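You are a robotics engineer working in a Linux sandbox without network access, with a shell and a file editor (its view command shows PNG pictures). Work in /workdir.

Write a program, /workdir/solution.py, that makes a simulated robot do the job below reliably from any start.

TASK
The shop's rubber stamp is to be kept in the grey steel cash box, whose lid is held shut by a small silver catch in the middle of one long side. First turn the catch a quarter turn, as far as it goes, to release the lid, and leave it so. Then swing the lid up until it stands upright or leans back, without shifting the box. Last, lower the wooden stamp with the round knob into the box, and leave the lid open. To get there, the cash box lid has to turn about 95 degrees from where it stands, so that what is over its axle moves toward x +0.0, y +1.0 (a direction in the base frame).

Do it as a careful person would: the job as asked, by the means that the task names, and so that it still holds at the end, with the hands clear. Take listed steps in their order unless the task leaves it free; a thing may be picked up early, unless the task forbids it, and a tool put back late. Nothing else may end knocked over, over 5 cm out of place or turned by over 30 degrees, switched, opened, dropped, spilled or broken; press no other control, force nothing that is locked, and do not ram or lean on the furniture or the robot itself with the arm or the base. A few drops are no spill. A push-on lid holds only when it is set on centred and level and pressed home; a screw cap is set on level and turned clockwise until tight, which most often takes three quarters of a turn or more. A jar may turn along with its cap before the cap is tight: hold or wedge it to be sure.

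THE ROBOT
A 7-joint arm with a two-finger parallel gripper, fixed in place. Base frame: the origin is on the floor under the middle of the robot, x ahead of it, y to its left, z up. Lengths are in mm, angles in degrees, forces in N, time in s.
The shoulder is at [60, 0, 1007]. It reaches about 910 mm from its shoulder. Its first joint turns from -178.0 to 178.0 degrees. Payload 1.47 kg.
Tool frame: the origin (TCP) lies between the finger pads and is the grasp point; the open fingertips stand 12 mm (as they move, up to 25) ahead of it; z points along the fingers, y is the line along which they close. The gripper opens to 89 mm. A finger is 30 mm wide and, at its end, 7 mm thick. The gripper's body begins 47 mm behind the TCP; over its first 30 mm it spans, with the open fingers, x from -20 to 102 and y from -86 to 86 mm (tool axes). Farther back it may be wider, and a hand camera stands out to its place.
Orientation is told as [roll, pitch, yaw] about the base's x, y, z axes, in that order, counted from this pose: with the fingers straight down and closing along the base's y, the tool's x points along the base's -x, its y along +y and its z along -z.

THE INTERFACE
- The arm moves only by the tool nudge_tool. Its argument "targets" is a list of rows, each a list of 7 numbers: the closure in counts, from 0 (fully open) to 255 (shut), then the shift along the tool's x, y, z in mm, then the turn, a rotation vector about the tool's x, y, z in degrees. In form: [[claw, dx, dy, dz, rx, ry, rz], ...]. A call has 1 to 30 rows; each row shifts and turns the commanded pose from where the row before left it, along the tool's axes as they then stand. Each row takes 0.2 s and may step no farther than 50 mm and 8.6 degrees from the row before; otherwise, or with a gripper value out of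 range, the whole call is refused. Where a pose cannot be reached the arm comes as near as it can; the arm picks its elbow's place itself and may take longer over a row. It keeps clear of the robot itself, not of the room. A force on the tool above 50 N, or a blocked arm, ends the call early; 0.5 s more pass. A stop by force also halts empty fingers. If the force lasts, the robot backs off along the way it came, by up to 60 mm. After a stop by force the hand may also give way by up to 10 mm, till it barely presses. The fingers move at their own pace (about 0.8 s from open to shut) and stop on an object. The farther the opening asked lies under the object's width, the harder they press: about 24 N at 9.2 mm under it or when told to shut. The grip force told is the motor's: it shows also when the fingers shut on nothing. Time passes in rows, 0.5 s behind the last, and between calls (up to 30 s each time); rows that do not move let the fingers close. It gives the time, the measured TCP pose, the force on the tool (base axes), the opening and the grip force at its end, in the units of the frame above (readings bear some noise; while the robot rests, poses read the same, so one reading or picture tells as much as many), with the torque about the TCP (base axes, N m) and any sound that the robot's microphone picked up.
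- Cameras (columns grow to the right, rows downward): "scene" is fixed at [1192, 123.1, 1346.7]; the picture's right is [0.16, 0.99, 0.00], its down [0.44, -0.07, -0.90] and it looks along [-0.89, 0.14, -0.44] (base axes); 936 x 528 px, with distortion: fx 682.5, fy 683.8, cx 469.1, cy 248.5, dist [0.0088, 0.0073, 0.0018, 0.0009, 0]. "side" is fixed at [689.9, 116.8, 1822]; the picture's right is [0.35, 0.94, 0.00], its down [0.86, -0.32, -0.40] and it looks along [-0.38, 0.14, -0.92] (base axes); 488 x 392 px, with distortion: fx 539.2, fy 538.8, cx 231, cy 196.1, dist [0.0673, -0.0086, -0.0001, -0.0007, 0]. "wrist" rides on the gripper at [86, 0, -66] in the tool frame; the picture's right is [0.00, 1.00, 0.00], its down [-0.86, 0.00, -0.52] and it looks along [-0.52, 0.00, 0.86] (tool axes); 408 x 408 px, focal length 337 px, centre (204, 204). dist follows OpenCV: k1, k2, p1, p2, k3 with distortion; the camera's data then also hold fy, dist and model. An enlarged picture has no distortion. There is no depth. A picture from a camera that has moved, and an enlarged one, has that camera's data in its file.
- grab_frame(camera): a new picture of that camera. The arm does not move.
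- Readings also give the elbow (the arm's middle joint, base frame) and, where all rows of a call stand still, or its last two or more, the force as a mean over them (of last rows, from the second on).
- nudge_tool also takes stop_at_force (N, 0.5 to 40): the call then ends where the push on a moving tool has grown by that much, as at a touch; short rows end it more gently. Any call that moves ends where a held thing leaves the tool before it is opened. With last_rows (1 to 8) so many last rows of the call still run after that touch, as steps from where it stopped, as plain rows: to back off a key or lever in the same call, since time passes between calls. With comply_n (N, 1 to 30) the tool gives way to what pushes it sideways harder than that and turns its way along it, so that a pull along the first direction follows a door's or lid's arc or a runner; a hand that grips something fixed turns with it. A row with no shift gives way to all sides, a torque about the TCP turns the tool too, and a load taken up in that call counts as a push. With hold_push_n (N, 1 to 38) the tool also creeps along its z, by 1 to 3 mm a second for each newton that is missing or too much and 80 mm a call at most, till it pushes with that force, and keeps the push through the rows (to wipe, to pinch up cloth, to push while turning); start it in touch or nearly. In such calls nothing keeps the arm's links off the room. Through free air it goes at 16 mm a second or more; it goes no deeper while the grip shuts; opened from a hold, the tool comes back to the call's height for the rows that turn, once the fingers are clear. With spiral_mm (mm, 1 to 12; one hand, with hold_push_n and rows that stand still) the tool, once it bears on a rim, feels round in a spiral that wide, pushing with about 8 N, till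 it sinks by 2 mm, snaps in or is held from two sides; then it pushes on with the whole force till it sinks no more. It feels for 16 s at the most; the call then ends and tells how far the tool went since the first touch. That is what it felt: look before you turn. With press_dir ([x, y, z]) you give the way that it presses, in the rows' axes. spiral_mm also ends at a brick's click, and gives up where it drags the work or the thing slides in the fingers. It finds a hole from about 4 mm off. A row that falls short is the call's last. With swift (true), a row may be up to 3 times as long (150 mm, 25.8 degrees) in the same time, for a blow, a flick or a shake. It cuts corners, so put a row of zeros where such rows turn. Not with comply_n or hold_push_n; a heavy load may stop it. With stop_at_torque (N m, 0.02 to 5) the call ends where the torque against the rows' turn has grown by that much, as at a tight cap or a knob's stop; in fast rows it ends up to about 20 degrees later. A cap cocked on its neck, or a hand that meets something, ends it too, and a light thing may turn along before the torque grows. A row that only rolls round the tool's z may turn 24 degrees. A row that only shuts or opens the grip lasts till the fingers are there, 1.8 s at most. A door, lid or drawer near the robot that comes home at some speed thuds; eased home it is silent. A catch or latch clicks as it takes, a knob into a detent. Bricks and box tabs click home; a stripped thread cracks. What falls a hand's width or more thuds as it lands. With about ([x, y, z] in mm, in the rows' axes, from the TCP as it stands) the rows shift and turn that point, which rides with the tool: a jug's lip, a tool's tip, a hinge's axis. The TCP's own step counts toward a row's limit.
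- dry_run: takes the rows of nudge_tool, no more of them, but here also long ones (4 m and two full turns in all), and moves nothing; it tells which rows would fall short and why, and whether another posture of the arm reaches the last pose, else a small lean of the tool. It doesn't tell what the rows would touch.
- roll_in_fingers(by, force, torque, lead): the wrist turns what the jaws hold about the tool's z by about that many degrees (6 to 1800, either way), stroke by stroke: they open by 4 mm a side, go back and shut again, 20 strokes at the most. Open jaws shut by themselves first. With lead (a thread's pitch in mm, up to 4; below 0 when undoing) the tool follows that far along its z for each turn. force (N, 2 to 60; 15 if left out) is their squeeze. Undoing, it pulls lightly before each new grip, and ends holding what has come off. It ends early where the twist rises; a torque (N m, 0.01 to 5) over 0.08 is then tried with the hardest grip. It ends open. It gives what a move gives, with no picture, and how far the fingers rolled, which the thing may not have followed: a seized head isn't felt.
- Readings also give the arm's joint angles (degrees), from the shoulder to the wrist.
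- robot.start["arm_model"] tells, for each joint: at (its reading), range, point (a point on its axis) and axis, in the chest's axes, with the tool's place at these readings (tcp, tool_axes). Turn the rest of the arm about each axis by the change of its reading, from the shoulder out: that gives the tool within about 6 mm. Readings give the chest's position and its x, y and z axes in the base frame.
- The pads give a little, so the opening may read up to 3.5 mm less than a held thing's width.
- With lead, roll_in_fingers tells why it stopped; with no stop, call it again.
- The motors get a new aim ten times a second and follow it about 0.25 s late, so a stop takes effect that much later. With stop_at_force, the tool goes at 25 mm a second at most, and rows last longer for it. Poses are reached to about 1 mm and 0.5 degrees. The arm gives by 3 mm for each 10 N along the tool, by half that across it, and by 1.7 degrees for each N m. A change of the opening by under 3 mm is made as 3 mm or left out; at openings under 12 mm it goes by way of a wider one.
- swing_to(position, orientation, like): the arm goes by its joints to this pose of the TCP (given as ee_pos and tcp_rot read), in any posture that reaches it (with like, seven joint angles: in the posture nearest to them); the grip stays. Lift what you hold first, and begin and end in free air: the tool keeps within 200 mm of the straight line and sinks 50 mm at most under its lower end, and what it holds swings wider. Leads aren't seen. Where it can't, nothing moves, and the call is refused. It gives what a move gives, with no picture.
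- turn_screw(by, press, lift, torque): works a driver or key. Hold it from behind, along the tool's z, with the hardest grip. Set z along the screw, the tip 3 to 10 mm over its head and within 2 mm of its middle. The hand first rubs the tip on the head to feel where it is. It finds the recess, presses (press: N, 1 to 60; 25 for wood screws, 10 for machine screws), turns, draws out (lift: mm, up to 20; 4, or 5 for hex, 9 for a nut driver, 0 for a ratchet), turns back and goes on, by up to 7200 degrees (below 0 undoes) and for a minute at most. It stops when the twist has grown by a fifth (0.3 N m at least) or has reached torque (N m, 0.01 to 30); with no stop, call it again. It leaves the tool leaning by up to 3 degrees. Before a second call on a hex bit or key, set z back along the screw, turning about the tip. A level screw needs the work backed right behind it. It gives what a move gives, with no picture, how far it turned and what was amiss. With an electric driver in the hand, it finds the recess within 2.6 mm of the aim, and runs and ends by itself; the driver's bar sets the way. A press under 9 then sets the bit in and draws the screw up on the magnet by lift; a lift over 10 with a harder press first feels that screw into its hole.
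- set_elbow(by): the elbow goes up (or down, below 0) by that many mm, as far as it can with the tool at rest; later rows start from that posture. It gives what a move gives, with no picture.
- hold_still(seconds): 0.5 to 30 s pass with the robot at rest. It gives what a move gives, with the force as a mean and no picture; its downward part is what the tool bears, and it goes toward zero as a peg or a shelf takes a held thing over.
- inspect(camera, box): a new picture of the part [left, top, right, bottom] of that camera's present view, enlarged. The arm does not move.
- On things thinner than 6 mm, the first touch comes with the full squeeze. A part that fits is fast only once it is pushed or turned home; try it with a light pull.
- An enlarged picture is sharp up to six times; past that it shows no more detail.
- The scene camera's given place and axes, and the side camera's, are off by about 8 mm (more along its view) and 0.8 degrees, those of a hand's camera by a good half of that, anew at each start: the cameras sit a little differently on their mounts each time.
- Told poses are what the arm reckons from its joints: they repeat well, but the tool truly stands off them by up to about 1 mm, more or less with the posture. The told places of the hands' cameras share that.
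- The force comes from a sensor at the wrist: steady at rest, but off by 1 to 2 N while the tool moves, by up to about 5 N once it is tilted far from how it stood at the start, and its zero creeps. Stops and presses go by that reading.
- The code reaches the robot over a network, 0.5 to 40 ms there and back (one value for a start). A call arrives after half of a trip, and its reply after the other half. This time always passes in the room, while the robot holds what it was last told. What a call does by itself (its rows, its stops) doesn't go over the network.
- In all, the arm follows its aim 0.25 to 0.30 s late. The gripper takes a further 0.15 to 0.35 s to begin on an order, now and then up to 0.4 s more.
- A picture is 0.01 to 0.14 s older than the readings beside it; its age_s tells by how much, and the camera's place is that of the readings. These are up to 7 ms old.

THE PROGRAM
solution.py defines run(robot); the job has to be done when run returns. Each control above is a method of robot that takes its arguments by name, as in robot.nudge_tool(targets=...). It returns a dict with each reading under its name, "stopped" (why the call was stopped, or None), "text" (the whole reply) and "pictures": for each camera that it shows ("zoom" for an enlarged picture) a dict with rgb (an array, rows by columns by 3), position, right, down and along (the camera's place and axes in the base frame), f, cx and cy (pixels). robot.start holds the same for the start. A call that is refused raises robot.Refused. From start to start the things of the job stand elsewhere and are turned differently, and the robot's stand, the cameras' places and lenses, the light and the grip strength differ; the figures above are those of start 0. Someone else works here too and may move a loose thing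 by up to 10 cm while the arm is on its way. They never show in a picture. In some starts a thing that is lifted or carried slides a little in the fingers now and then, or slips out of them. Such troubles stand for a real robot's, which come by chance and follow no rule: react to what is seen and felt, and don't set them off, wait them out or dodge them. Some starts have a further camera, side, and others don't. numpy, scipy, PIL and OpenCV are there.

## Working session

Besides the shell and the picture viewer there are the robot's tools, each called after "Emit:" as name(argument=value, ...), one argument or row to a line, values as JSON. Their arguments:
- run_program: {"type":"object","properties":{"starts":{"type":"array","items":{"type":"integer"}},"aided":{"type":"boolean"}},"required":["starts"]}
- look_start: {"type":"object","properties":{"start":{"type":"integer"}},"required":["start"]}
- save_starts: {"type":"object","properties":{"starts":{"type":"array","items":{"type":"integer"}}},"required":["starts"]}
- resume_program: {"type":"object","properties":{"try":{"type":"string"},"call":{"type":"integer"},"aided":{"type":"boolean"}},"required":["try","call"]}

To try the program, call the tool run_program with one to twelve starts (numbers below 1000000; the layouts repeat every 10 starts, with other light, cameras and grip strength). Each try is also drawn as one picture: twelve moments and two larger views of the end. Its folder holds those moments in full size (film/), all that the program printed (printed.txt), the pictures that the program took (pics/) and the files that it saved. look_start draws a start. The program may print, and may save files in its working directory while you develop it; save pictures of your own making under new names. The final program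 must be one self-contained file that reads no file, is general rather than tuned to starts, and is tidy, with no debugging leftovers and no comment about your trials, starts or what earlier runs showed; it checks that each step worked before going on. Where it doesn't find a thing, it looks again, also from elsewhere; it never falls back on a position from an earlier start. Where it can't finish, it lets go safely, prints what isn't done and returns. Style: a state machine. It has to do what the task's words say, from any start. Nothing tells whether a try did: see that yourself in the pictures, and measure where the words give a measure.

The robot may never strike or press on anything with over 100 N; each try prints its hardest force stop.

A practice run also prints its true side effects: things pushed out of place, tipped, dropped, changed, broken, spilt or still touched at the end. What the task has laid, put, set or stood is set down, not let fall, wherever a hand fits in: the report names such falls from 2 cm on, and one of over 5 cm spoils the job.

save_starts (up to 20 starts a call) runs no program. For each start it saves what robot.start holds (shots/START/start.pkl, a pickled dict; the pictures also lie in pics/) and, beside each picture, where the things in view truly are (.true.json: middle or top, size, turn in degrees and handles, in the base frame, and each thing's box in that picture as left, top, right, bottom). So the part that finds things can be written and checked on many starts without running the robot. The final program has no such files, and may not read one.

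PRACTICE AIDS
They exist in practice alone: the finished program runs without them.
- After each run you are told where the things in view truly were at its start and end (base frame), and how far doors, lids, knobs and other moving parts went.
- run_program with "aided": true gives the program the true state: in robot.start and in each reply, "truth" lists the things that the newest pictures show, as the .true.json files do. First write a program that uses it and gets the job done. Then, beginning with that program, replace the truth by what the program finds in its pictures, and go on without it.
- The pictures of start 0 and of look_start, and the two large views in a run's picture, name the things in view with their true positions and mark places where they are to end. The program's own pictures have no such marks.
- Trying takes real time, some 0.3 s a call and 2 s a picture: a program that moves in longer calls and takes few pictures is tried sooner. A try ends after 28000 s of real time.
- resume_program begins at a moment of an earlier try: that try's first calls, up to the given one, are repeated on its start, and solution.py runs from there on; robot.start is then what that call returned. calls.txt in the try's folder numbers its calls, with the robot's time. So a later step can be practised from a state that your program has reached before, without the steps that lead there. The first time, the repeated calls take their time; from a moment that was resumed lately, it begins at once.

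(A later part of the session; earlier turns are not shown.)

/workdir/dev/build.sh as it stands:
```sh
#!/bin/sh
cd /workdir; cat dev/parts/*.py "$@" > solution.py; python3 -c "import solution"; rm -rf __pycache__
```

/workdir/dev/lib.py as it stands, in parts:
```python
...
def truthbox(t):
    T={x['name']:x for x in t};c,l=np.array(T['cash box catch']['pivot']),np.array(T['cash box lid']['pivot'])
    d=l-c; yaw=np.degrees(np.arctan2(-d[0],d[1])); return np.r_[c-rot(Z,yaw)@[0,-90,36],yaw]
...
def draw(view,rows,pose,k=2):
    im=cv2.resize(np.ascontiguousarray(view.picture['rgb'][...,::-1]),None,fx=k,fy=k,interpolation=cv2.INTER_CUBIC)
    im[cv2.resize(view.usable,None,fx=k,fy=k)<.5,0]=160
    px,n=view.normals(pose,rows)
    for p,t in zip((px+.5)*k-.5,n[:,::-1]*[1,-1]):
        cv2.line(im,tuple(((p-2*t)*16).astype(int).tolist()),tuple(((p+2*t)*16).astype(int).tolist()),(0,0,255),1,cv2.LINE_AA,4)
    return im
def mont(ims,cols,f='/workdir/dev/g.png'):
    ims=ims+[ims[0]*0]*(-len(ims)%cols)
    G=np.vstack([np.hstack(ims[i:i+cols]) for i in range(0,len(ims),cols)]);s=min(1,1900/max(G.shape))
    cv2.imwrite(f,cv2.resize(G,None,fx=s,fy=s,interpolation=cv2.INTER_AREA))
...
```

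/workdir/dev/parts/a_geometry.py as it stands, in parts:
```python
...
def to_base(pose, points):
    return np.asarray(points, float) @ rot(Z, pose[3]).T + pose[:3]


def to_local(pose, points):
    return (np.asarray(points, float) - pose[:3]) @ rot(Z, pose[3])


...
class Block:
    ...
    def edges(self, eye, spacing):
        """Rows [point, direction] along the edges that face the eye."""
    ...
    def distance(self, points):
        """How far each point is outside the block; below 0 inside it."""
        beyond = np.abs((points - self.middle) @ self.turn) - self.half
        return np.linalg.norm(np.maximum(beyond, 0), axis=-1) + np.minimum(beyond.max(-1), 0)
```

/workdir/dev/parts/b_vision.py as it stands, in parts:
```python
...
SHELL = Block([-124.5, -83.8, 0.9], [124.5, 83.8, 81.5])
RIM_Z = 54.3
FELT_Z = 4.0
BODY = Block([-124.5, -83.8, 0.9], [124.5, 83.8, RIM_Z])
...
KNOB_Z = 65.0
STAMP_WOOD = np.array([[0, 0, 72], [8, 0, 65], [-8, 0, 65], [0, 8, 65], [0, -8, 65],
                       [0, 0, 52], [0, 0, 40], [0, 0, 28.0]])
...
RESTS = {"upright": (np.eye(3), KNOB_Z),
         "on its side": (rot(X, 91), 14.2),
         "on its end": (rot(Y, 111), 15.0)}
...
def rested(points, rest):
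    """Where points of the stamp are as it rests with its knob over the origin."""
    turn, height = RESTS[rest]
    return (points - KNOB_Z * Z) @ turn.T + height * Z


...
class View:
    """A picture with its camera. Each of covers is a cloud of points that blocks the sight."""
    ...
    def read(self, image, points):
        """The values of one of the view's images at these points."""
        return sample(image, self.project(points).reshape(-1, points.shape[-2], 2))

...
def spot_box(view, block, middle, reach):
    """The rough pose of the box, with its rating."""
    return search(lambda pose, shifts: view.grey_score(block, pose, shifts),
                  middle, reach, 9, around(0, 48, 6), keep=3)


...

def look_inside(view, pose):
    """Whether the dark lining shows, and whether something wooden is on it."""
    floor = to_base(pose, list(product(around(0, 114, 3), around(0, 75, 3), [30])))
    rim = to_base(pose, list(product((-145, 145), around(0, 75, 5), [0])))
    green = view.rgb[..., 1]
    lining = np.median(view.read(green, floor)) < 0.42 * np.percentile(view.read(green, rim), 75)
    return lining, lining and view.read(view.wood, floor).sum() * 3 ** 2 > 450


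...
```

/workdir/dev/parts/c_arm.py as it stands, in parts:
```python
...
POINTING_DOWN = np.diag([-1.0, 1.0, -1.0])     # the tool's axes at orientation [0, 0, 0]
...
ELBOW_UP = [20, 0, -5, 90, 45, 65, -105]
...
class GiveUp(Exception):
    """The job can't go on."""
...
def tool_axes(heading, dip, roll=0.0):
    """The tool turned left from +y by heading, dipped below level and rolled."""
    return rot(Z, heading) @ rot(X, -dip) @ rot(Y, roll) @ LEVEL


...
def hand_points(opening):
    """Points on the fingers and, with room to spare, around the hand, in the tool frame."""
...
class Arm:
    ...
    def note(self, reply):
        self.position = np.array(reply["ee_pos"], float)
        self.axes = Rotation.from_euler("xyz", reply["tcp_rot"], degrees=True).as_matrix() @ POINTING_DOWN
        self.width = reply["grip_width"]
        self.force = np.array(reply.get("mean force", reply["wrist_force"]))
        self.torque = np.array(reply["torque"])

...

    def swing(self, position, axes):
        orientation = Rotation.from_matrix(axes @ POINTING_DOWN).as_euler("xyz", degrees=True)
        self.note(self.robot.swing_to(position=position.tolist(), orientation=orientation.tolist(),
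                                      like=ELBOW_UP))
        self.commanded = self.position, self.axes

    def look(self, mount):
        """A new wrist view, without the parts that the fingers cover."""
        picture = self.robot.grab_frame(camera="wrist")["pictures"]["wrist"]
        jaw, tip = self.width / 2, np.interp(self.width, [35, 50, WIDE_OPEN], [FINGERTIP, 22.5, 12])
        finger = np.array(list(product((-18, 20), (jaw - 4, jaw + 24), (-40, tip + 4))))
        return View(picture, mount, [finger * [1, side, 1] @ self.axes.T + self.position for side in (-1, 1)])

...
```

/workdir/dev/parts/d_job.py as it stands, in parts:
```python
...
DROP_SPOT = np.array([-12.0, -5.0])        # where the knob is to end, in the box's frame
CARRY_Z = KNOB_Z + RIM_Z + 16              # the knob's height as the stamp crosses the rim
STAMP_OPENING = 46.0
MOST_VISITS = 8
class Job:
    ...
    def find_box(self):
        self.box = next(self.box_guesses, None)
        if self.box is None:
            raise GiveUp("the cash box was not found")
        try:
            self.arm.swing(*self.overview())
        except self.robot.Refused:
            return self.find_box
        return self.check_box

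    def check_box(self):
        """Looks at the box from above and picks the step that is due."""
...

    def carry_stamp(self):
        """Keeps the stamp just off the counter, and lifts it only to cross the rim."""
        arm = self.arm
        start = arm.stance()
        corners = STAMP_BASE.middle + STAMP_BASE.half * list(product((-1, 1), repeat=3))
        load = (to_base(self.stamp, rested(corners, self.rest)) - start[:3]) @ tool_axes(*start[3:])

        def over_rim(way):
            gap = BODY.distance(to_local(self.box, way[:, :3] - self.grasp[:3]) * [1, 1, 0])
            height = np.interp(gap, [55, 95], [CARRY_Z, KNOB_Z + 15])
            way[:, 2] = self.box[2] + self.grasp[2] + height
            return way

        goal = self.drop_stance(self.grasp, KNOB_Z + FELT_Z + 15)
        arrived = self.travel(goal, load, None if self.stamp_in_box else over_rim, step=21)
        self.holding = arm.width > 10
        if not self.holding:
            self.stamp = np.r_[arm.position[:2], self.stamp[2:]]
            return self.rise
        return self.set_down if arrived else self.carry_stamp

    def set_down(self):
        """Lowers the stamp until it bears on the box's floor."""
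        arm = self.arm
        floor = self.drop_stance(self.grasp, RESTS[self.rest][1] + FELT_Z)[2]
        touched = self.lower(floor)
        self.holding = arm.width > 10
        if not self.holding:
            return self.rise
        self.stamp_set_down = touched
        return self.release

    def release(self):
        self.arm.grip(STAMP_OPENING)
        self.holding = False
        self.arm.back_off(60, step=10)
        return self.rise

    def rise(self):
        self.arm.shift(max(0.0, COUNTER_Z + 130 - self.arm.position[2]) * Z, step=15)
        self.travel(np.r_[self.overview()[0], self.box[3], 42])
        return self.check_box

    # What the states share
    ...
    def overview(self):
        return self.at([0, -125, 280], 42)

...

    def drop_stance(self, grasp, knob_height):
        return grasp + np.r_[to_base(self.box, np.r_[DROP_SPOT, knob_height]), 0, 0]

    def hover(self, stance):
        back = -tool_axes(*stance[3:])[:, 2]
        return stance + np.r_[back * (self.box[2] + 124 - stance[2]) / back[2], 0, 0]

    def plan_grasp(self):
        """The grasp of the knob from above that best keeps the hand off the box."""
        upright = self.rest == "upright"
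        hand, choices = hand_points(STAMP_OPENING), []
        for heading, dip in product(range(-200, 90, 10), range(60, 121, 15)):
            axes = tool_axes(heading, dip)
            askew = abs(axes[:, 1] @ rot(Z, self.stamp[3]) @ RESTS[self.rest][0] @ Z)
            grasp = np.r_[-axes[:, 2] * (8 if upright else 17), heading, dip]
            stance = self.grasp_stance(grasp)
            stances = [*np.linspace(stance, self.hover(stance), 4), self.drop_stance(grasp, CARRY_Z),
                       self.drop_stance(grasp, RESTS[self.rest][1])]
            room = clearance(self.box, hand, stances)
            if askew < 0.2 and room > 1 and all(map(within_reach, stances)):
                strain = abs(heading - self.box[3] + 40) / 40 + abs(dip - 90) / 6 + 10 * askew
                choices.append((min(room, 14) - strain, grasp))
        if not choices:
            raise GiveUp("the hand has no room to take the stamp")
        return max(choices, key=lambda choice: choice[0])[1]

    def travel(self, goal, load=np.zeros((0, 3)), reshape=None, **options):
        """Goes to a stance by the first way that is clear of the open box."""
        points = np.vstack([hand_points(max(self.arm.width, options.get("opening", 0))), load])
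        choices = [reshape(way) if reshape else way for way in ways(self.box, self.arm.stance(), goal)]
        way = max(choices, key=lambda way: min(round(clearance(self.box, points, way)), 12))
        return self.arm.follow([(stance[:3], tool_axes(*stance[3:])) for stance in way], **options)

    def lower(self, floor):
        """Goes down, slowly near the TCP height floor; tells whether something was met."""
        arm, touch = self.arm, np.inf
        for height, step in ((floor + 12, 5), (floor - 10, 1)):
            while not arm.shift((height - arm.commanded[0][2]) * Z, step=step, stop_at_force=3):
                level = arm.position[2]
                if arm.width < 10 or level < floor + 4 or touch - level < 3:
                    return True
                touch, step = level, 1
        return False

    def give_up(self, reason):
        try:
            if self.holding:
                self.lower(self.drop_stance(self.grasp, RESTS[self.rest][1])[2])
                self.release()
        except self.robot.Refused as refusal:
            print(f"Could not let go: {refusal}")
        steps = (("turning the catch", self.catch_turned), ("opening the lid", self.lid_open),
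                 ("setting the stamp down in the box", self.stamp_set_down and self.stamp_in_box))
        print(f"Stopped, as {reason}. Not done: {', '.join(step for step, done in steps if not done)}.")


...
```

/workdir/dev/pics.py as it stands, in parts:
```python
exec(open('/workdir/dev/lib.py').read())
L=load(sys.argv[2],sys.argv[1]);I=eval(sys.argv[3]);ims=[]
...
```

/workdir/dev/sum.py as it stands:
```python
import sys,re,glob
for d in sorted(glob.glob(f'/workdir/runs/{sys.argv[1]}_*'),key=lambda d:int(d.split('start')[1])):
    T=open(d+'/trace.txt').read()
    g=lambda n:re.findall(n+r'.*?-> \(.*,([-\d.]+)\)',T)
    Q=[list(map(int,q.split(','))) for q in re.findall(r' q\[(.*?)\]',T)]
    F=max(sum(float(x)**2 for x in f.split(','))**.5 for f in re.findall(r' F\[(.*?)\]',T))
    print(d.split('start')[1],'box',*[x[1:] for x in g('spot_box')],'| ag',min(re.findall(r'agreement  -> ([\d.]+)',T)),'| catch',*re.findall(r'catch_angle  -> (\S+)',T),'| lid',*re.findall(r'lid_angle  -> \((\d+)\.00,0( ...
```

View /workdir/dev/g.png

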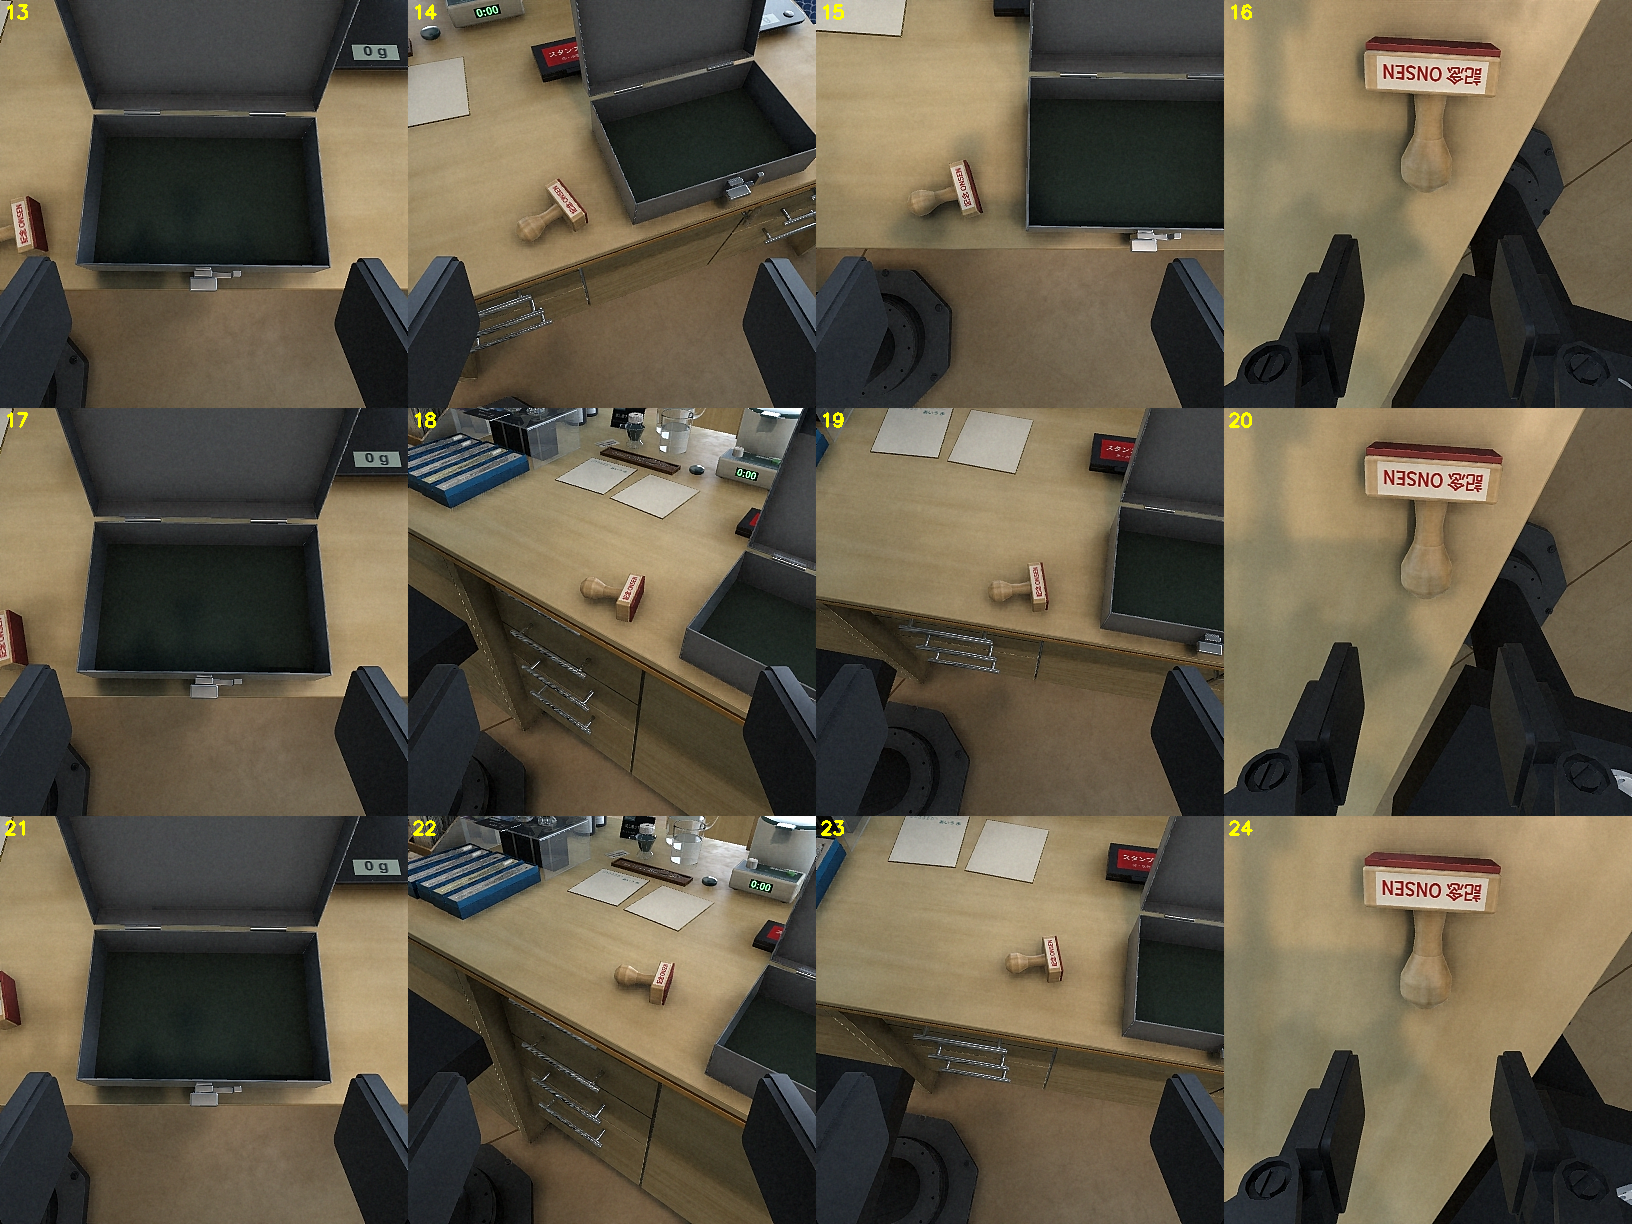

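```bash
cd /workdir && for s in 30 31 32 33 34 35 36 37 38 39; do echo $s $(grep -m2 "spot_stamp upright" runs/011_start$s/trace.txt | grep -o "\[.*\]") $(grep -A1 "STATE set_down" runs/011_start$s/trace.txt >/dev/null; grep -B1 "lower  ->" runs/011_start$s/trace.txt | head -1 | cut -c1-50); done
python3 - <<'E'
p='/workdir/dev/parts/d_job.py';s=open(p).read()
a=s.index('    def carry_stamp');b=s.index('    def release')
s=s[:a]+'''    def carry_stamp(self):
        """Keeps the stamp just off the counter, and lifts it only to cross the rim."""
        arm = self.arm
        start = arm.stance()
        outline = to_base(self.stamp, rested(STAMP_HULL, self.rest))
        load = (outline - start[:3]) @ tool_axes(*start[3:])
        points = np.vstack([hand_points(arm.width), load])

        def over_rim(way):
            for stance in way:
                cloud = to_local(self.box, points @ tool_axes(*stance[3:]).T + stance[:3])
                needed = np.interp(BODY.distance(cloud * [1, 1, 0]), [20, 60], [RIM_Z + 16, 15])
                stance[2] += (needed - cloud[:, 2]).max()
            return way

        arrived = self.travel(self.drop_stance(self.grasp), load, over_rim, step=21)
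        if not self.still_holding():
            return self.rise
        if not arrived:
            raise GiveUp("the way to the box was blocked")
        return self.set_down

    def set_down(self):
        """Lowers the stamp until it bears on the box's floor."""
        touched = self.lower()
        if not self.still_holding():
            return self.rise
        self.stamp_set_down = touched
        return self.release

'''+s[b:]
s=s.replace('''    def drop_stance(self, grasp, knob_height):
        return grasp + np.r_[to_base(self.box, np.r_[DROP_SPOT, knob_height]), 0, 0]
''','''    def drop_stance(self, grasp, above=0.0):
        knob = np.r_[DROP_SPOT, FELT_Z + RESTS[self.rest][1] + above]
        return grasp + np.r_[to_base(self.box, knob), 0, 0]
''')
s=s.replace('''            stances = [*np.linspace(stance, self.hover(stance), 4), self.drop_stance(grasp, CARRY_Z),
                       self.drop_stance(grasp, RESTS[self.rest][1])]
''','''            stances = [*np.linspace(stance, self.hover(stance), 5),
                       self.drop_stance(grasp, RIM_Z + 20), self.drop_stance(grasp)]
''')
s=s.replace("(8 if upright else 17)","(6 if upright else 14 + abs(dip - 90) / 3)")
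s=s.replace("CARRY_Z = KNOB_Z + RIM_Z + 16              # the knob's height as the stamp crosses the rim\n","")
s=s.replace('''    def lower(self, floor):
        """Goes down, slowly near the TCP height floor; tells whether something was met."""
        arm, touch = self.arm, np.inf
''','''    def still_holding(self):
        self.holding = self.arm.width > 10
        if not self.holding:
            self.stamp = np.r_[self.arm.position[:2], self.stamp[2:]]
        return self.holding

    def lower(self):
        """Takes the held stamp down, slowly at the end; tells whether it met something."""
        arm, floor, touch = self.arm, self.drop_stance(self.grasp)[2], np.inf
''')
s=s.replace("self.lower(self.drop_stance(self.grasp, RESTS[self.rest][1])[2])","self.lower()")
s=s.replace('''        try:
            self.arm.swing(*self.overview())
        except self.robot.Refused:
            return self.find_box
        return self.check_box
''','''        return self.check_box if self.arm.swing(*self.overview()) else self.find_box
''')
s=s.replace('''        self.travel(np.r_[self.overview()[0], self.box[3], 42])
        return self.check_box
''','''        if self.travel(np.r_[self.overview()[0], self.box[3], 42]) and not self.stamp_set_down:
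            self.arm.swing(*self.overview())
        return self.check_box
''')
open(p,'w').write(s)
p='/workdir/dev/parts/c_arm.py';s=open(p).read()
a=s.index('    def swing');b=s.index('    def look')
s=s[:a]+'''    def swing(self, position, axes):
        """Goes to a pose in free air with the elbow up; tells whether that was possible."""
        orientation = Rotation.from_matrix(axes @ POINTING_DOWN).as_euler("xyz", degrees=True)
        try:
            self.note(self.robot.swing_to(position=position.tolist(),
                                          orientation=orientation.tolist(), like=ELBOW_UP))
        except self.robot.Refused:
            return False
        self.commanded = self.position, self.axes
        return True

'''+s[b:]
open(p,'w').write(s)
p='/workdir/dev/parts/b_vision.py';s=open(p).read()
s=s.replace('''STAMP_WOOD =''','''STAMP_HULL = np.array([*product((-31, 31), (-15, 15), (0, 23)), *product((-10, 10), (-10, 10), [78.0])])
STAMP_WOOD =''')
open(p,'w').write(s)
E
dev/build.sh dev/trace_part.py
```

```text
30 [339.6, 393.0, 799.4, 27.8] [338.4, 393.5, 799.4, 27.8] t110.1 nudge 23 [550.5, 395.3, 875.9] [0.0, 0.
31 [246.9, 284.7, 800.3, 47.8] [247.5, 286.5, 800.3, 48.9] t111.9 nudge 23 [498.3, 344.5, 877.5] [0.2, -0
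32 [212.0, 350.5, 799.0, 146.7] [211.1, 349.7, 799.0, 146.7] t110.4 nudge 23 [532.3, 304.3, 877.9] [-0.1, -
33 [329.0, 336.9, 800.3, 132.2] [328.3, 337.7, 800.3, 131.1] t274.0 nudge 23 [574.5, 374.6, 834.4] [-0.2, 0
34 [270.3, 439.6, 799.1, 151.1] [268.1, 439.1, 799.1, 150.0] t110.2 nudge 23 [550.4, 356.5, 876.1] [0.3, -0
35 [375.5, 330.8, 798.6, 84.4] [375.3, 331.1, 798.6, 82.2] t106.8 nudge 16 [620.1, 381.4, 880.8] [0.1, 0.
36 [343.6, 319.0, 799.9, 8.9] [343.7, 319.0, 799.9, 14.4] t110.0 nudge 23 [549.4, 344.8, 875.5] [0.2, -0
37 [219.4, 459.9, 799.4, 163.3] [219.9, 460.1, 799.4, 165.6] t106.5 nudge 23 [460.4, 459.1, 875.9] [0.0, -0
38 [313.2, 354.2, 800.2, 171.1] [313.4, 355.1, 800.2, 170.0] t109.8 nudge 23 [529.4, 392.6, 876.8] [0.0, 0.
39 [260.0, 286.1, 799.8, 75.6] [260.2, 285.5, 799.8, 78.9] t110.2 nudge 23 [548.8, 346.6, 876.2] [0.2, 0.
```

Emit:
run_program(
  starts=[43,53,63,73,83],
)

```text
start 43: the program ran to its end; ended at 116 s after 57 calls; force stops 0; side effects: none; picture: runs/012_start43/film.png
truly, at the start (base frame, mm): cash box catch middle [590.0, 286.0, 844.0], turned to 0.0 degrees (shut 0.0, open 90.0); cash box lid middle [586.0, 376.0, 876.0], turned to -0.0 degrees (shut 0.0, open 105.0); souvenir stamp middle [329.0, 339.0, 839.0], turned 131.0 degrees
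truly, at the end (base frame, mm): cash box catch middle [596.0, 286.0, 833.0], turned to 90.0 degrees (shut 0.0, open 90.0); cash box lid middle [588.0, 509.0, 934.0], turned to 105.0 degrees (shut 0.0, open 105.0); souvenir stamp middle [578.0, 374.0, 843.0], turned 131.0 degrees; cash box top [589.0, 379.0, 804.0], turned 0.0 degrees; cash box middle [589.0, 380.0, 828.0], turned 0.0 degrees
truly, parts that move: cash box catch turns from 0 (shut) to 90 (open) degrees: 0 at the start, 0 to 90 on the way, 90 at the end; cash box lid turns from 0 (shut) to 105 (open) degrees: -0 at the start, -0 to 105 on the way, 105 at the end; cupboard door turns from 0 (shut) to 108 (open) degrees: 0 at the start, 0 to 0 on the way, 0 at the end; ink pad lid turns from 0 (shut) to 120 (open) degrees: -0 at the start, -0 to -0 on the way, -0 at the end; printer power switch slides from 0 (shut) to 10 (open) mm: 0 at the start, 0 to 0 on the way, 0 at the end; bath start key slides from 0 (shut) to 3 (open) mm: -0 at the start, -0 to -0 on the way, -0 at the end; print key slides from 0 (shut) to 3 (open) mm: -0 at the start, -0 to -0 on the way, -0 at the end; bath timer dial turns from 0 (shut) to 180 (open) degrees: 0 at the start, 0 to 0 on the way, 0 at the end
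Done: the catch is turned, the lid is open and the stamp is in the box.

start 53: the program ran to its end; ended at 115 s after 57 calls; force stops 0; side effects: none; picture: runs/012_start53/film.png
truly, at the start (base frame, mm): cash box catch middle [590.0, 286.0, 844.0], turned to 0.0 degrees (shut 0.0, open 90.0); cash box lid middle [586.0, 376.0, 876.0], turned to -0.0 degrees (shut 0.0, open 105.0); souvenir stamp middle [329.0, 339.0, 839.0], turned 131.0 degrees; ink bottle cap middle [-80.0, 645.0, 946.0], turned 10.0 degrees
truly, at the end (base frame, mm): cash box catch middle [596.0, 286.0, 833.0], turned to 90.0 degrees (shut 0.0, open 90.0); cash box lid middle [588.0, 509.0, 934.0], turned to 105.0 degrees (shut 0.0, open 105.0); souvenir stamp middle [578.0, 373.0, 843.0], turned 131.0 degrees; cash box top [589.0, 379.0, 804.0], turned 0.0 degrees; cash box middle [589.0, 380.0, 828.0], turned 0.0 degrees
truly, parts that move: cash box catch turns from 0 (shut) to 90 (open) degrees: 0 at the start, 0 to 90 on the way, 90 at the end; cash box lid turns from 0 (shut) to 105 (open) degrees: -0 at the start, -0 to 105 on the way, 105 at the end; cupboard door turns from 0 (shut) to 108 (open) degrees: 0 at the start, 0 to 0 on the way, 0 at the end; ink pad lid turns from 0 (shut) to 120 (open) degrees: -0 at the start, -0 to -0 on the way, -0 at the end; printer power switch slides from 0 (shut) to 10 (open) mm: 0 at the start, 0 to 0 on the way, 0 at the end; bath start key slides from 0 (shut) to 3 (open) mm: -0 at the start, -0 to -0 on the way, -0 at the end; print key slides from 0 (shut) to 3 (open) mm: -0 at the start, -0 to -0 on the way, -0 at the end; bath timer dial turns from 0 (shut) to 180 (open) degrees: 0 at the start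, 0 to 0 on the way, 0 at the end
Done: the catch is turned, the lid is open and the stamp is in the box.

start 63: the program ran to its end; ended at 168 s after 71 calls; force stops 0; side effects: none; picture: runs/012_start63/film.png
truly, at the start (base frame, mm): cash box catch middle [590.0, 286.0, 844.0], turned to 0.0 degrees (shut 0.0, open 90.0); cash box lid middle [586.0, 376.0, 876.0], turned to -0.0 degrees (shut 0.0, open 105.0); souvenir stamp middle [329.0, 339.0, 839.0], turned 131.0 degrees
truly, at the end (base frame, mm): cash box catch middle [595.0, 286.0, 833.0], turned to 90.0 degrees (shut 0.0, open 90.0); cash box lid middle [588.0, 509.0, 934.0], turned to 105.0 degrees (shut 0.0, open 105.0); souvenir stamp middle [594.0, 388.0, 819.0], turned 128.0 degrees; cash box top [588.0, 379.0, 804.0], turned -1.0 degrees; cash box middle [588.0, 380.0, 828.0], turned -1.0 degrees
truly, parts that move: cash box catch turns from 0 (shut) to 90 (open) degrees: 0 at the start, 0 to 90 on the way, 90 at the end; cash box lid turns from 0 (shut) to 105 (open) degrees: -0 at the start, -0 to 105 on the way, 105 at the end; cupboard door turns from 0 (shut) to 108 (open) degrees: 0 at the start, 0 to 0 on the way, 0 at the end; ink pad lid turns from 0 (shut) to 120 (open) degrees: -0 at the start, -0 to -0 on the way, -0 at the end; parcel scale tare button slides from 0 (shut) to 2 (open) mm: -0 at the start, -0 to -0 on the way, -0 at the end; printer power switch slides from 0 (shut) to 10 (open) mm: 0 at the start, 0 to 0 on the way, 0 at the end; bath start key slides from 0 (shut) to 3 (open) mm: -0 at the start, -0 to -0 on the way, -0 at the end; print key slides from 0 (shut) to 3 (open) mm: -0 at the start, -0 to -0 on the way,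 -0 at the end
Done: the catch is turned, the lid is open and the stamp is in the box.
find_box check_box survey_box check_catch turn_catch check_catch open_lid check_box find_stamp reach_stamp grasp_stamp carry_stamp rise check_box find_stamp reach_stamp grasp_stamp carry_stamp set_down release rise check_box

start 73: the program ran to its end; ended at 120 s after 59 calls; force stops 0; side effects: none; picture: runs/012_start73/film.png
truly, at the start (base frame, mm): cash box catch middle [590.0, 286.0, 844.0], turned to 0.0 degrees (shut 0.0, open 90.0); cash box lid middle [586.0, 376.0, 876.0], turned to -0.0 degrees (shut 0.0, open 105.0); souvenir stamp middle [329.0, 339.0, 839.0], turned 131.0 degrees; ink bottle cap middle [-80.0, 645.0, 946.0], turned 10.0 degrees; glass pen middle [-56.0, 458.0, 829.0], turned 0.0 degrees; ink bottle middle [-80.0, 645.0, 916.0], turned 10.0 degrees; writing board middle [100.0, 625.0, 801.0], turned 3.0 degrees; writing board middle [245.0, 620.0, 801.0], turned -4.0 degrees; pen box middle [-56.0, 458.0, 817.0], turned 0.0 degrees; ink bottle cap middle [-141.0, 636.0, 946.0], turned 28.0 degrees; price card middle [-174.0, 640.0, 1002.0], turned -3.0 degrees; pen box lid middle [-56.0, 458.0, 810.0], turned 0.0 degrees; glass pen middle [-101.0, 461.0, 829.0], turned 0.0 degrees; acrylic riser middle [-151.0, 670.0, 928.0], turned 0.0 degrees; ink bottle middle [-141.0, 636.0, 916.0], turned 28.0 degrees; pen box middle [-101.0, 460.0, 817.0], turned 0.0 degrees
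truly, at the end (base frame, mm): cash box catch middle [596.0, 286.0, 833.0], turned to 90.0 degrees (shut 0.0, open 90.0); cash box lid middle [588.0, 509.0, 934.0], turned to 105.0 degrees (shut 0.0, open 105.0); souvenir stamp middle [577.0, 374.0, 843.0], turned 131.0 degrees; cash box top [589.0, 379.0, 804.0], turned 0.0 degrees; cash box middle [589.0, 380.0, 828.0], turned 0.0 degrees
truly, parts that move: cash box catch turns from 0 (shut) to 90 (open) degrees: 0 at the start, 0 to 90 on the way, 90 at the end; cash box lid turns from 0 (shut) to 105 (open) degrees: -0 at the start, -0 to 105 on the way, 105 at the end; cupboard door turns from 0 (shut) to 108 (open) degrees: 0 at the start, 0 to 0 on the way, 0 at the end; ink pad lid turns from 0 (shut) to 120 (open) degrees: -0 at the start, -0 to -0 on the way, -0 at the end; parcel scale tare button slides from 0 (shut) to 2 (open) mm: -0 at the start, -0 to -0 on the way, -0 at the end; printer power switch slides from 0 (shut) to 10 (open) mm: 0 at the start, 0 to 0 on the way, 0 at the end; bath start key slides from 0 (shut) to 3 (open) mm: -0 at the start, -0 to -0 on the way, -0 at the end; print key slides from 0 (shut) to 3 (open) mm: -0 at the start, -0 to -0 on the way, -0 at the end
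Done: the catch is turned, the lid is open and the stamp is in the box.
find_box check_box check_box survey_box check_catch turn_catch check_catch open_lid check_box find_stamp reach_stamp grasp_stamp carry_stamp set_down release rise check_box

start 83: the program ran to its end; ended at 150 s after 72 calls; force stops 0; side effects: none; picture: runs/012_start83/film.png
truly, at the start (base frame, mm): cash box catch middle [590.0, 286.0, 844.0], turned to 0.0 degrees (shut 0.0, open 90.0); cash box lid middle [586.0, 376.0, 876.0], turned to -0.0 degrees (shut 0.0, open 105.0); souvenir stamp middle [329.0, 339.0, 839.0], turned 131.0 degrees
truly, at the end (base frame, mm): cash box catch middle [594.0, 285.0, 833.0], turned to 90.0 degrees (shut 0.0, open 90.0); cash box lid middle [588.0, 509.0, 934.0], turned to 105.0 degrees (shut 0.0, open 105.0); souvenir stamp middle [576.0, 376.0, 843.0], turned 129.0 degrees; cash box top [588.0, 378.0, 804.0], turned -1.0 degrees; cash box middle [588.0, 379.0, 828.0], turned -1.0 degrees
truly, parts that move: cash box catch turns from 0 (shut) to 90 (open) degrees: 0 at the start, 0 to 90 on the way, 90 at the end; cash box lid turns from 0 (shut) to 105 (open) degrees: -0 at the start, -0 to 105 on the way, 105 at the end; cupboard door turns from 0 (shut) to 108 (open) degrees: 0 at the start, 0 to 0 on the way, 0 at the end; ink pad lid turns from 0 (shut) to 120 (open) degrees: -0 at the start, -0 to -0 on the way, -0 at the end; printer power switch slides from 0 (shut) to 10 (open) mm: 0 at the start, 0 to 0 on the way, 0 at the end; bath start key slides from 0 (shut) to 3 (open) mm: -0 at the start, -0 to -0 on the way, -0 at the end; print key slides from 0 (shut) to 3 (open) mm: -0 at the start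, -0 to -0 on the way, -0 at the end; bath timer dial turns from 0 (shut) to 180 (open) degrees: 0 at the start, 0 to 0 on the way, 0 at the end
Done: the catch is turned, the lid is open and the stamp is in the box.
find_box check_box survey_box check_catch turn_catch check_catch open_lid check_box find_stamp reach_stamp grasp_stamp carry_stamp rise check_box find_stamp reach_stamp grasp_stamp carry_stamp set_down release rise check_box
```

```bash
cd /workdir && python3 dev/sum.py 012
```

```text
43 box .82 .75 .60 .69 .50 .68 .40 .61 .41 .60 | ag 0.90 | catch (3,0.41) (87,0.38) | lid 102 .25 | st .41 .52 | gr -60.0, 90.0 | q7 -151 q1 -54 F 6.1
53 box .85 .73 .42 .73 .45 .58 .44 .67 .42 .65 | ag 0.89 | catch (3,0.44) (90,0.41) | lid 106 .29 | st .37 .47 | gr -60.0, 90.0 | q7 -151 q1 -55 F 3.6
63 box .84 .72 .41 .72 .46 .66 .46 .66 .46 .66 .47 .67 | ag 0.91 | catch (3,0.41) (90,0.51) | lid 104 .27 | st .43 .52 .32 .51 .46 | gr -60.0, 90.0 -60.0, 90.0 | q7 -151 q1 -56 F 3.5
73 box .77 .78 .59 .67 .62 .67 .51 .72 .40 .56 .40 .59 | ag 0.90 | catch (3,0.40) (90,0.45) | lid 103 .31 | st .39 .47 | gr -60.0, 90.0 | q7 -151 q1 -54 F 3.6
83 box .82 .71 .56 .71 .50 .72 .40 .60 .29 .48 .39 .59 | ag 0.86 | catch (3,0.43) (90,0.46) | lid 103 .23 | st .41 .50 .54 .51 | gr -60.0, 90.0 -60.0, 90.0 | q7 -151 q1 -43 F 3.0
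```

```bash
cd /workdir && for s in 63 83; do sed -n '/STATE carry_stamp/,$p' runs/012_start$s/trace.txt | grep -v "spot_box\|lid_angle" | sed 's/ T\[[^]]*\]//' | cut -c1-150 | head -24; done; cat > dev/t9.py <<'E'
exec(open('/workdir/dev/lib.py').read())
ims=[]
for s in (63,83):
    L=load(s,'012')
    for i in range(13,18): ims.append(L[i]['pic']['rgb'][...,::-1].copy())
mont(ims,5)
ims=[]
for r,s in (('012',73),('011',39),('010',22)):
    L=load(s,r);v=View(L[0]['pic']);b=truthbox(load(20+s%10)[0]['truth']);p,r=spot_box(v,SHELL,np.array([480,400,800.]),280);print(p-b)
    ims.append(draw(v,SHELL.edges(to_local(p,v.eye),6),p,1))
mont(ims,2,'/workdir/dev/g2.png')
E
python3 dev/t9.py; head -22 runs/012_start73/trace.txt | grep spot_box;  head -22 runs/011_start39/trace.txt | grep spot_box
```

```text
STATE carry_stamp  {}
    t97.8 nudge 17 [418.9, 349.8, 938.4] [0.0, -0.2, -150.0] F[-0.3, 0.0, 0.4] w0.0 q[-16, 17, 66, 112, -18, 62, 27] stopped in row 9: the held thing 
STATE rise  {}
    t98.5 nudge 1 [419.0, 349.9, 938.5] [0.0, -0.1, -150.0] F[-0.1, -0.2, 0.4] w0.0 q[-16, 17, 66, 112, -18, 62, 27]  
    t101.7 nudge 13 [586.7, 253.9, 1079.9] [0.3, 47.8, -90.0] F[-0.3, 0.5, -0.4] w0.0 q[-37, 17, 54, 98, 37, 63, -90]  
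    t103.5 swing 0 [587.0, 253.6, 1080.3] [0.2, 48.0, -90.3] F[-0.3, 0.4, -0.4] w0.0 q[11, 11, -2, 97, 51, 71, -97]  
STATE check_box  {}
    t104.6 nudge 3 [586.7, 252.7, 1079.1] [-0.3, 48.1, -90.7] F[-0.1, -0.1, -0.3] w88.8 q[11, 11, -1, 97, 51, 71, -97]  
    pic 13
  look_inside  -> (True,False) 0.0s
STATE find_stamp  {}
    t110.0 nudge 17 [345.6, 149.7, 1074.8] [0.2, 60.0, -109.7] F[-0.5, -0.4, -0.5] w88.8 q[2, -55, -7, 160, 58, 66, -94]  
    pic 14
    t112.3 nudge 9 [419.4, 242.2, 1094.0] [-0.3, 40.0, -90.6] F[-0.4, 0.2, -0.3] w88.8 q[10, -21, 5, 126, 44, 69, -89]  
    pic 15
  spot_stamp upright -> ([381.9, 327.5, 799.6, 132.2],0.32) 8.0s
  spot_stamp on its side -> ([339.6, 289.5, 799.6, 311.1],0.51) 15.8s
STATE reach_stamp  {}
  plan_grasp  -> [-0.0, -0.0, 14.0, -60.0, 90.0] 0.3s
    t140.4 nudge 14 [339.5, 289.5, 923.5] [-0.2, 0.0, -150.1] F[-0.1, 0.0, 0.4] w46.3 q[-11, -17, 54, 135, 17, 57, 3]  
    pic 16
  spot_stamp on its side -> ([339.7, 290.2, 799.6, 310.0],0.46) 1.8s
STATE grasp_stamp  {}
    t146.9 nudge 21 [339.1, 290.3, 827.2] [-0.2, 0.0, -150.1] F[0.0, 0.1, 0.4] w46.3 q[-16, 2, 62, 142, -2, 37, 18]  
STATE carry_stamp  {}
    t100.3 nudge 17 [454.4, 356.7, 940.7] [0.1, 0.0, -150.1] F[-0.2, 0.2, -0.7] w0.0 q[2, 18, 46, 105, -14, 63, 22] stopped in row 11: the held thing 
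STATE rise  {}
    t101.0 nudge 1 [454.4, 356.7, 940.7] [0.1, 0.0, -150.1] F[0.0, 0.0, -0.2] w0.0 q[2, 18, 46, 105, -14, 63, 22]  
    t104.0 nudge 12 [585.8, 253.6, 1079.9] [-0.1, 48.0, -90.8] F[-1.3, 0.8, 0.1] w0.0 q[-26, 13, 40, 98, 43, 65, -93]  
    t105.6 swing 0 [586.5, 253.1, 1079.9] [0.3, 47.8, -90.7] F[-0.2, 0.3, -0.5] w0.0 q[10, 10, -1, 98, 51, 70, -97]  
STATE check_box  {}
    t106.7 nudge 3 [586.4, 253.2, 1080.2] [-0.4, 48.3, -91.2] F[-0.9, 0.0, -0.7] w68.4 q[10, 11, 0, 98, 51, 70, -97]  
    pic 13
  look_inside  -> (True,False) 0.0s
STATE find_stamp  {}
    t111.7 nudge 15 [381.6, 156.6, 1075.9] [-0.5, 60.0, -110.4] F[-0.4, 0.2, -0.2] w88.7 q[4, -45, -5, 154, 62, 63, -98]  
    pic 14
    t114.1 nudge 9 [454.2, 249.2, 1095.0] [-0.6, 40.2, -90.1] F[-0.8, 0.3, -0.5] w88.7 q[9, -14, 5, 120, 44, 69, -90]  
    pic 15
  spot_stamp upright -> ([415.7, 348.7, 800.0, 131.1],0.54) 7.6s
STATE reach_stamp  {}
  plan_grasp  -> [-0.0, -0.0, 6.0, -60.0, 90.0] 0.3s
    t126.0 nudge 14 [415.0, 349.0, 924.8] [-0.3, 0.2, -149.8] F[-0.2, -0.2, 0.0] w46.0 q[8, 10, 38, 115, -7, 58, 19]  
    pic 16
  spot_stamp upright -> ([415.0, 348.5, 800.0, 127.8],0.51) 0.9s
STATE grasp_stamp  {}
    t129.9 nudge 12 [414.1, 349.2, 872.6] [-0.3, 0.1, -149.8] F[-0.2, 0.1, -0.1] w46.0 q[9, 14, 37, 119, -11, 50, 22]  
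    t131.7 nudge 3 [414.1, 348.9, 872.2] [-0.3, 0.1, -149.8] F[-0.2, -0.1, 0.1] w28.3 q[9, 14, 37, 119, -11, 50, 22]  
[ 18.98 -41.99   0.     0.65]
[34. -9.  0.  0.]
[-22.07  46.01   0.    -0.14]
  spot_box  -> ([607.0, 337.0, 800.0, 0.0],0.77) 1.0s
  spot_box  -> ([584.0, 380.0, 800.0, -0.7],0.78) 0.6s
  spot_box  -> ([591.0, 395.0, 800.0, 0.0],0.59) 0.7s
  spot_box  -> ([585.0, 380.0, 800.0, 0.7],0.67) 0.8s
  spot_box  -> ([578.0, 390.0, 800.0, -1.3],0.62) 0.8s
  spot_box  -> ([583.0, 380.0, 800.0, 0.7],0.67) 0.0s
  spot_box  -> ([594.0, 341.0, 800.0, 0.0],0.83) 0.9s
  spot_box  -> ([557.0, 357.0, 800.0, 2.7],0.74) 0.7s
  spot_box  -> ([569.0, 371.0, 800.0, 0.0],0.51) 0.8s
  spot_box  -> ([557.0, 361.0, 800.0, 0.0],0.74) 1.0s
  spot_box  -> ([546.0, 368.0, 800.0, 0.0],0.48) 0.9s
  spot_box  -> ([555.0, 360.0, 800.0, 0.0],0.72) 0.1s
```

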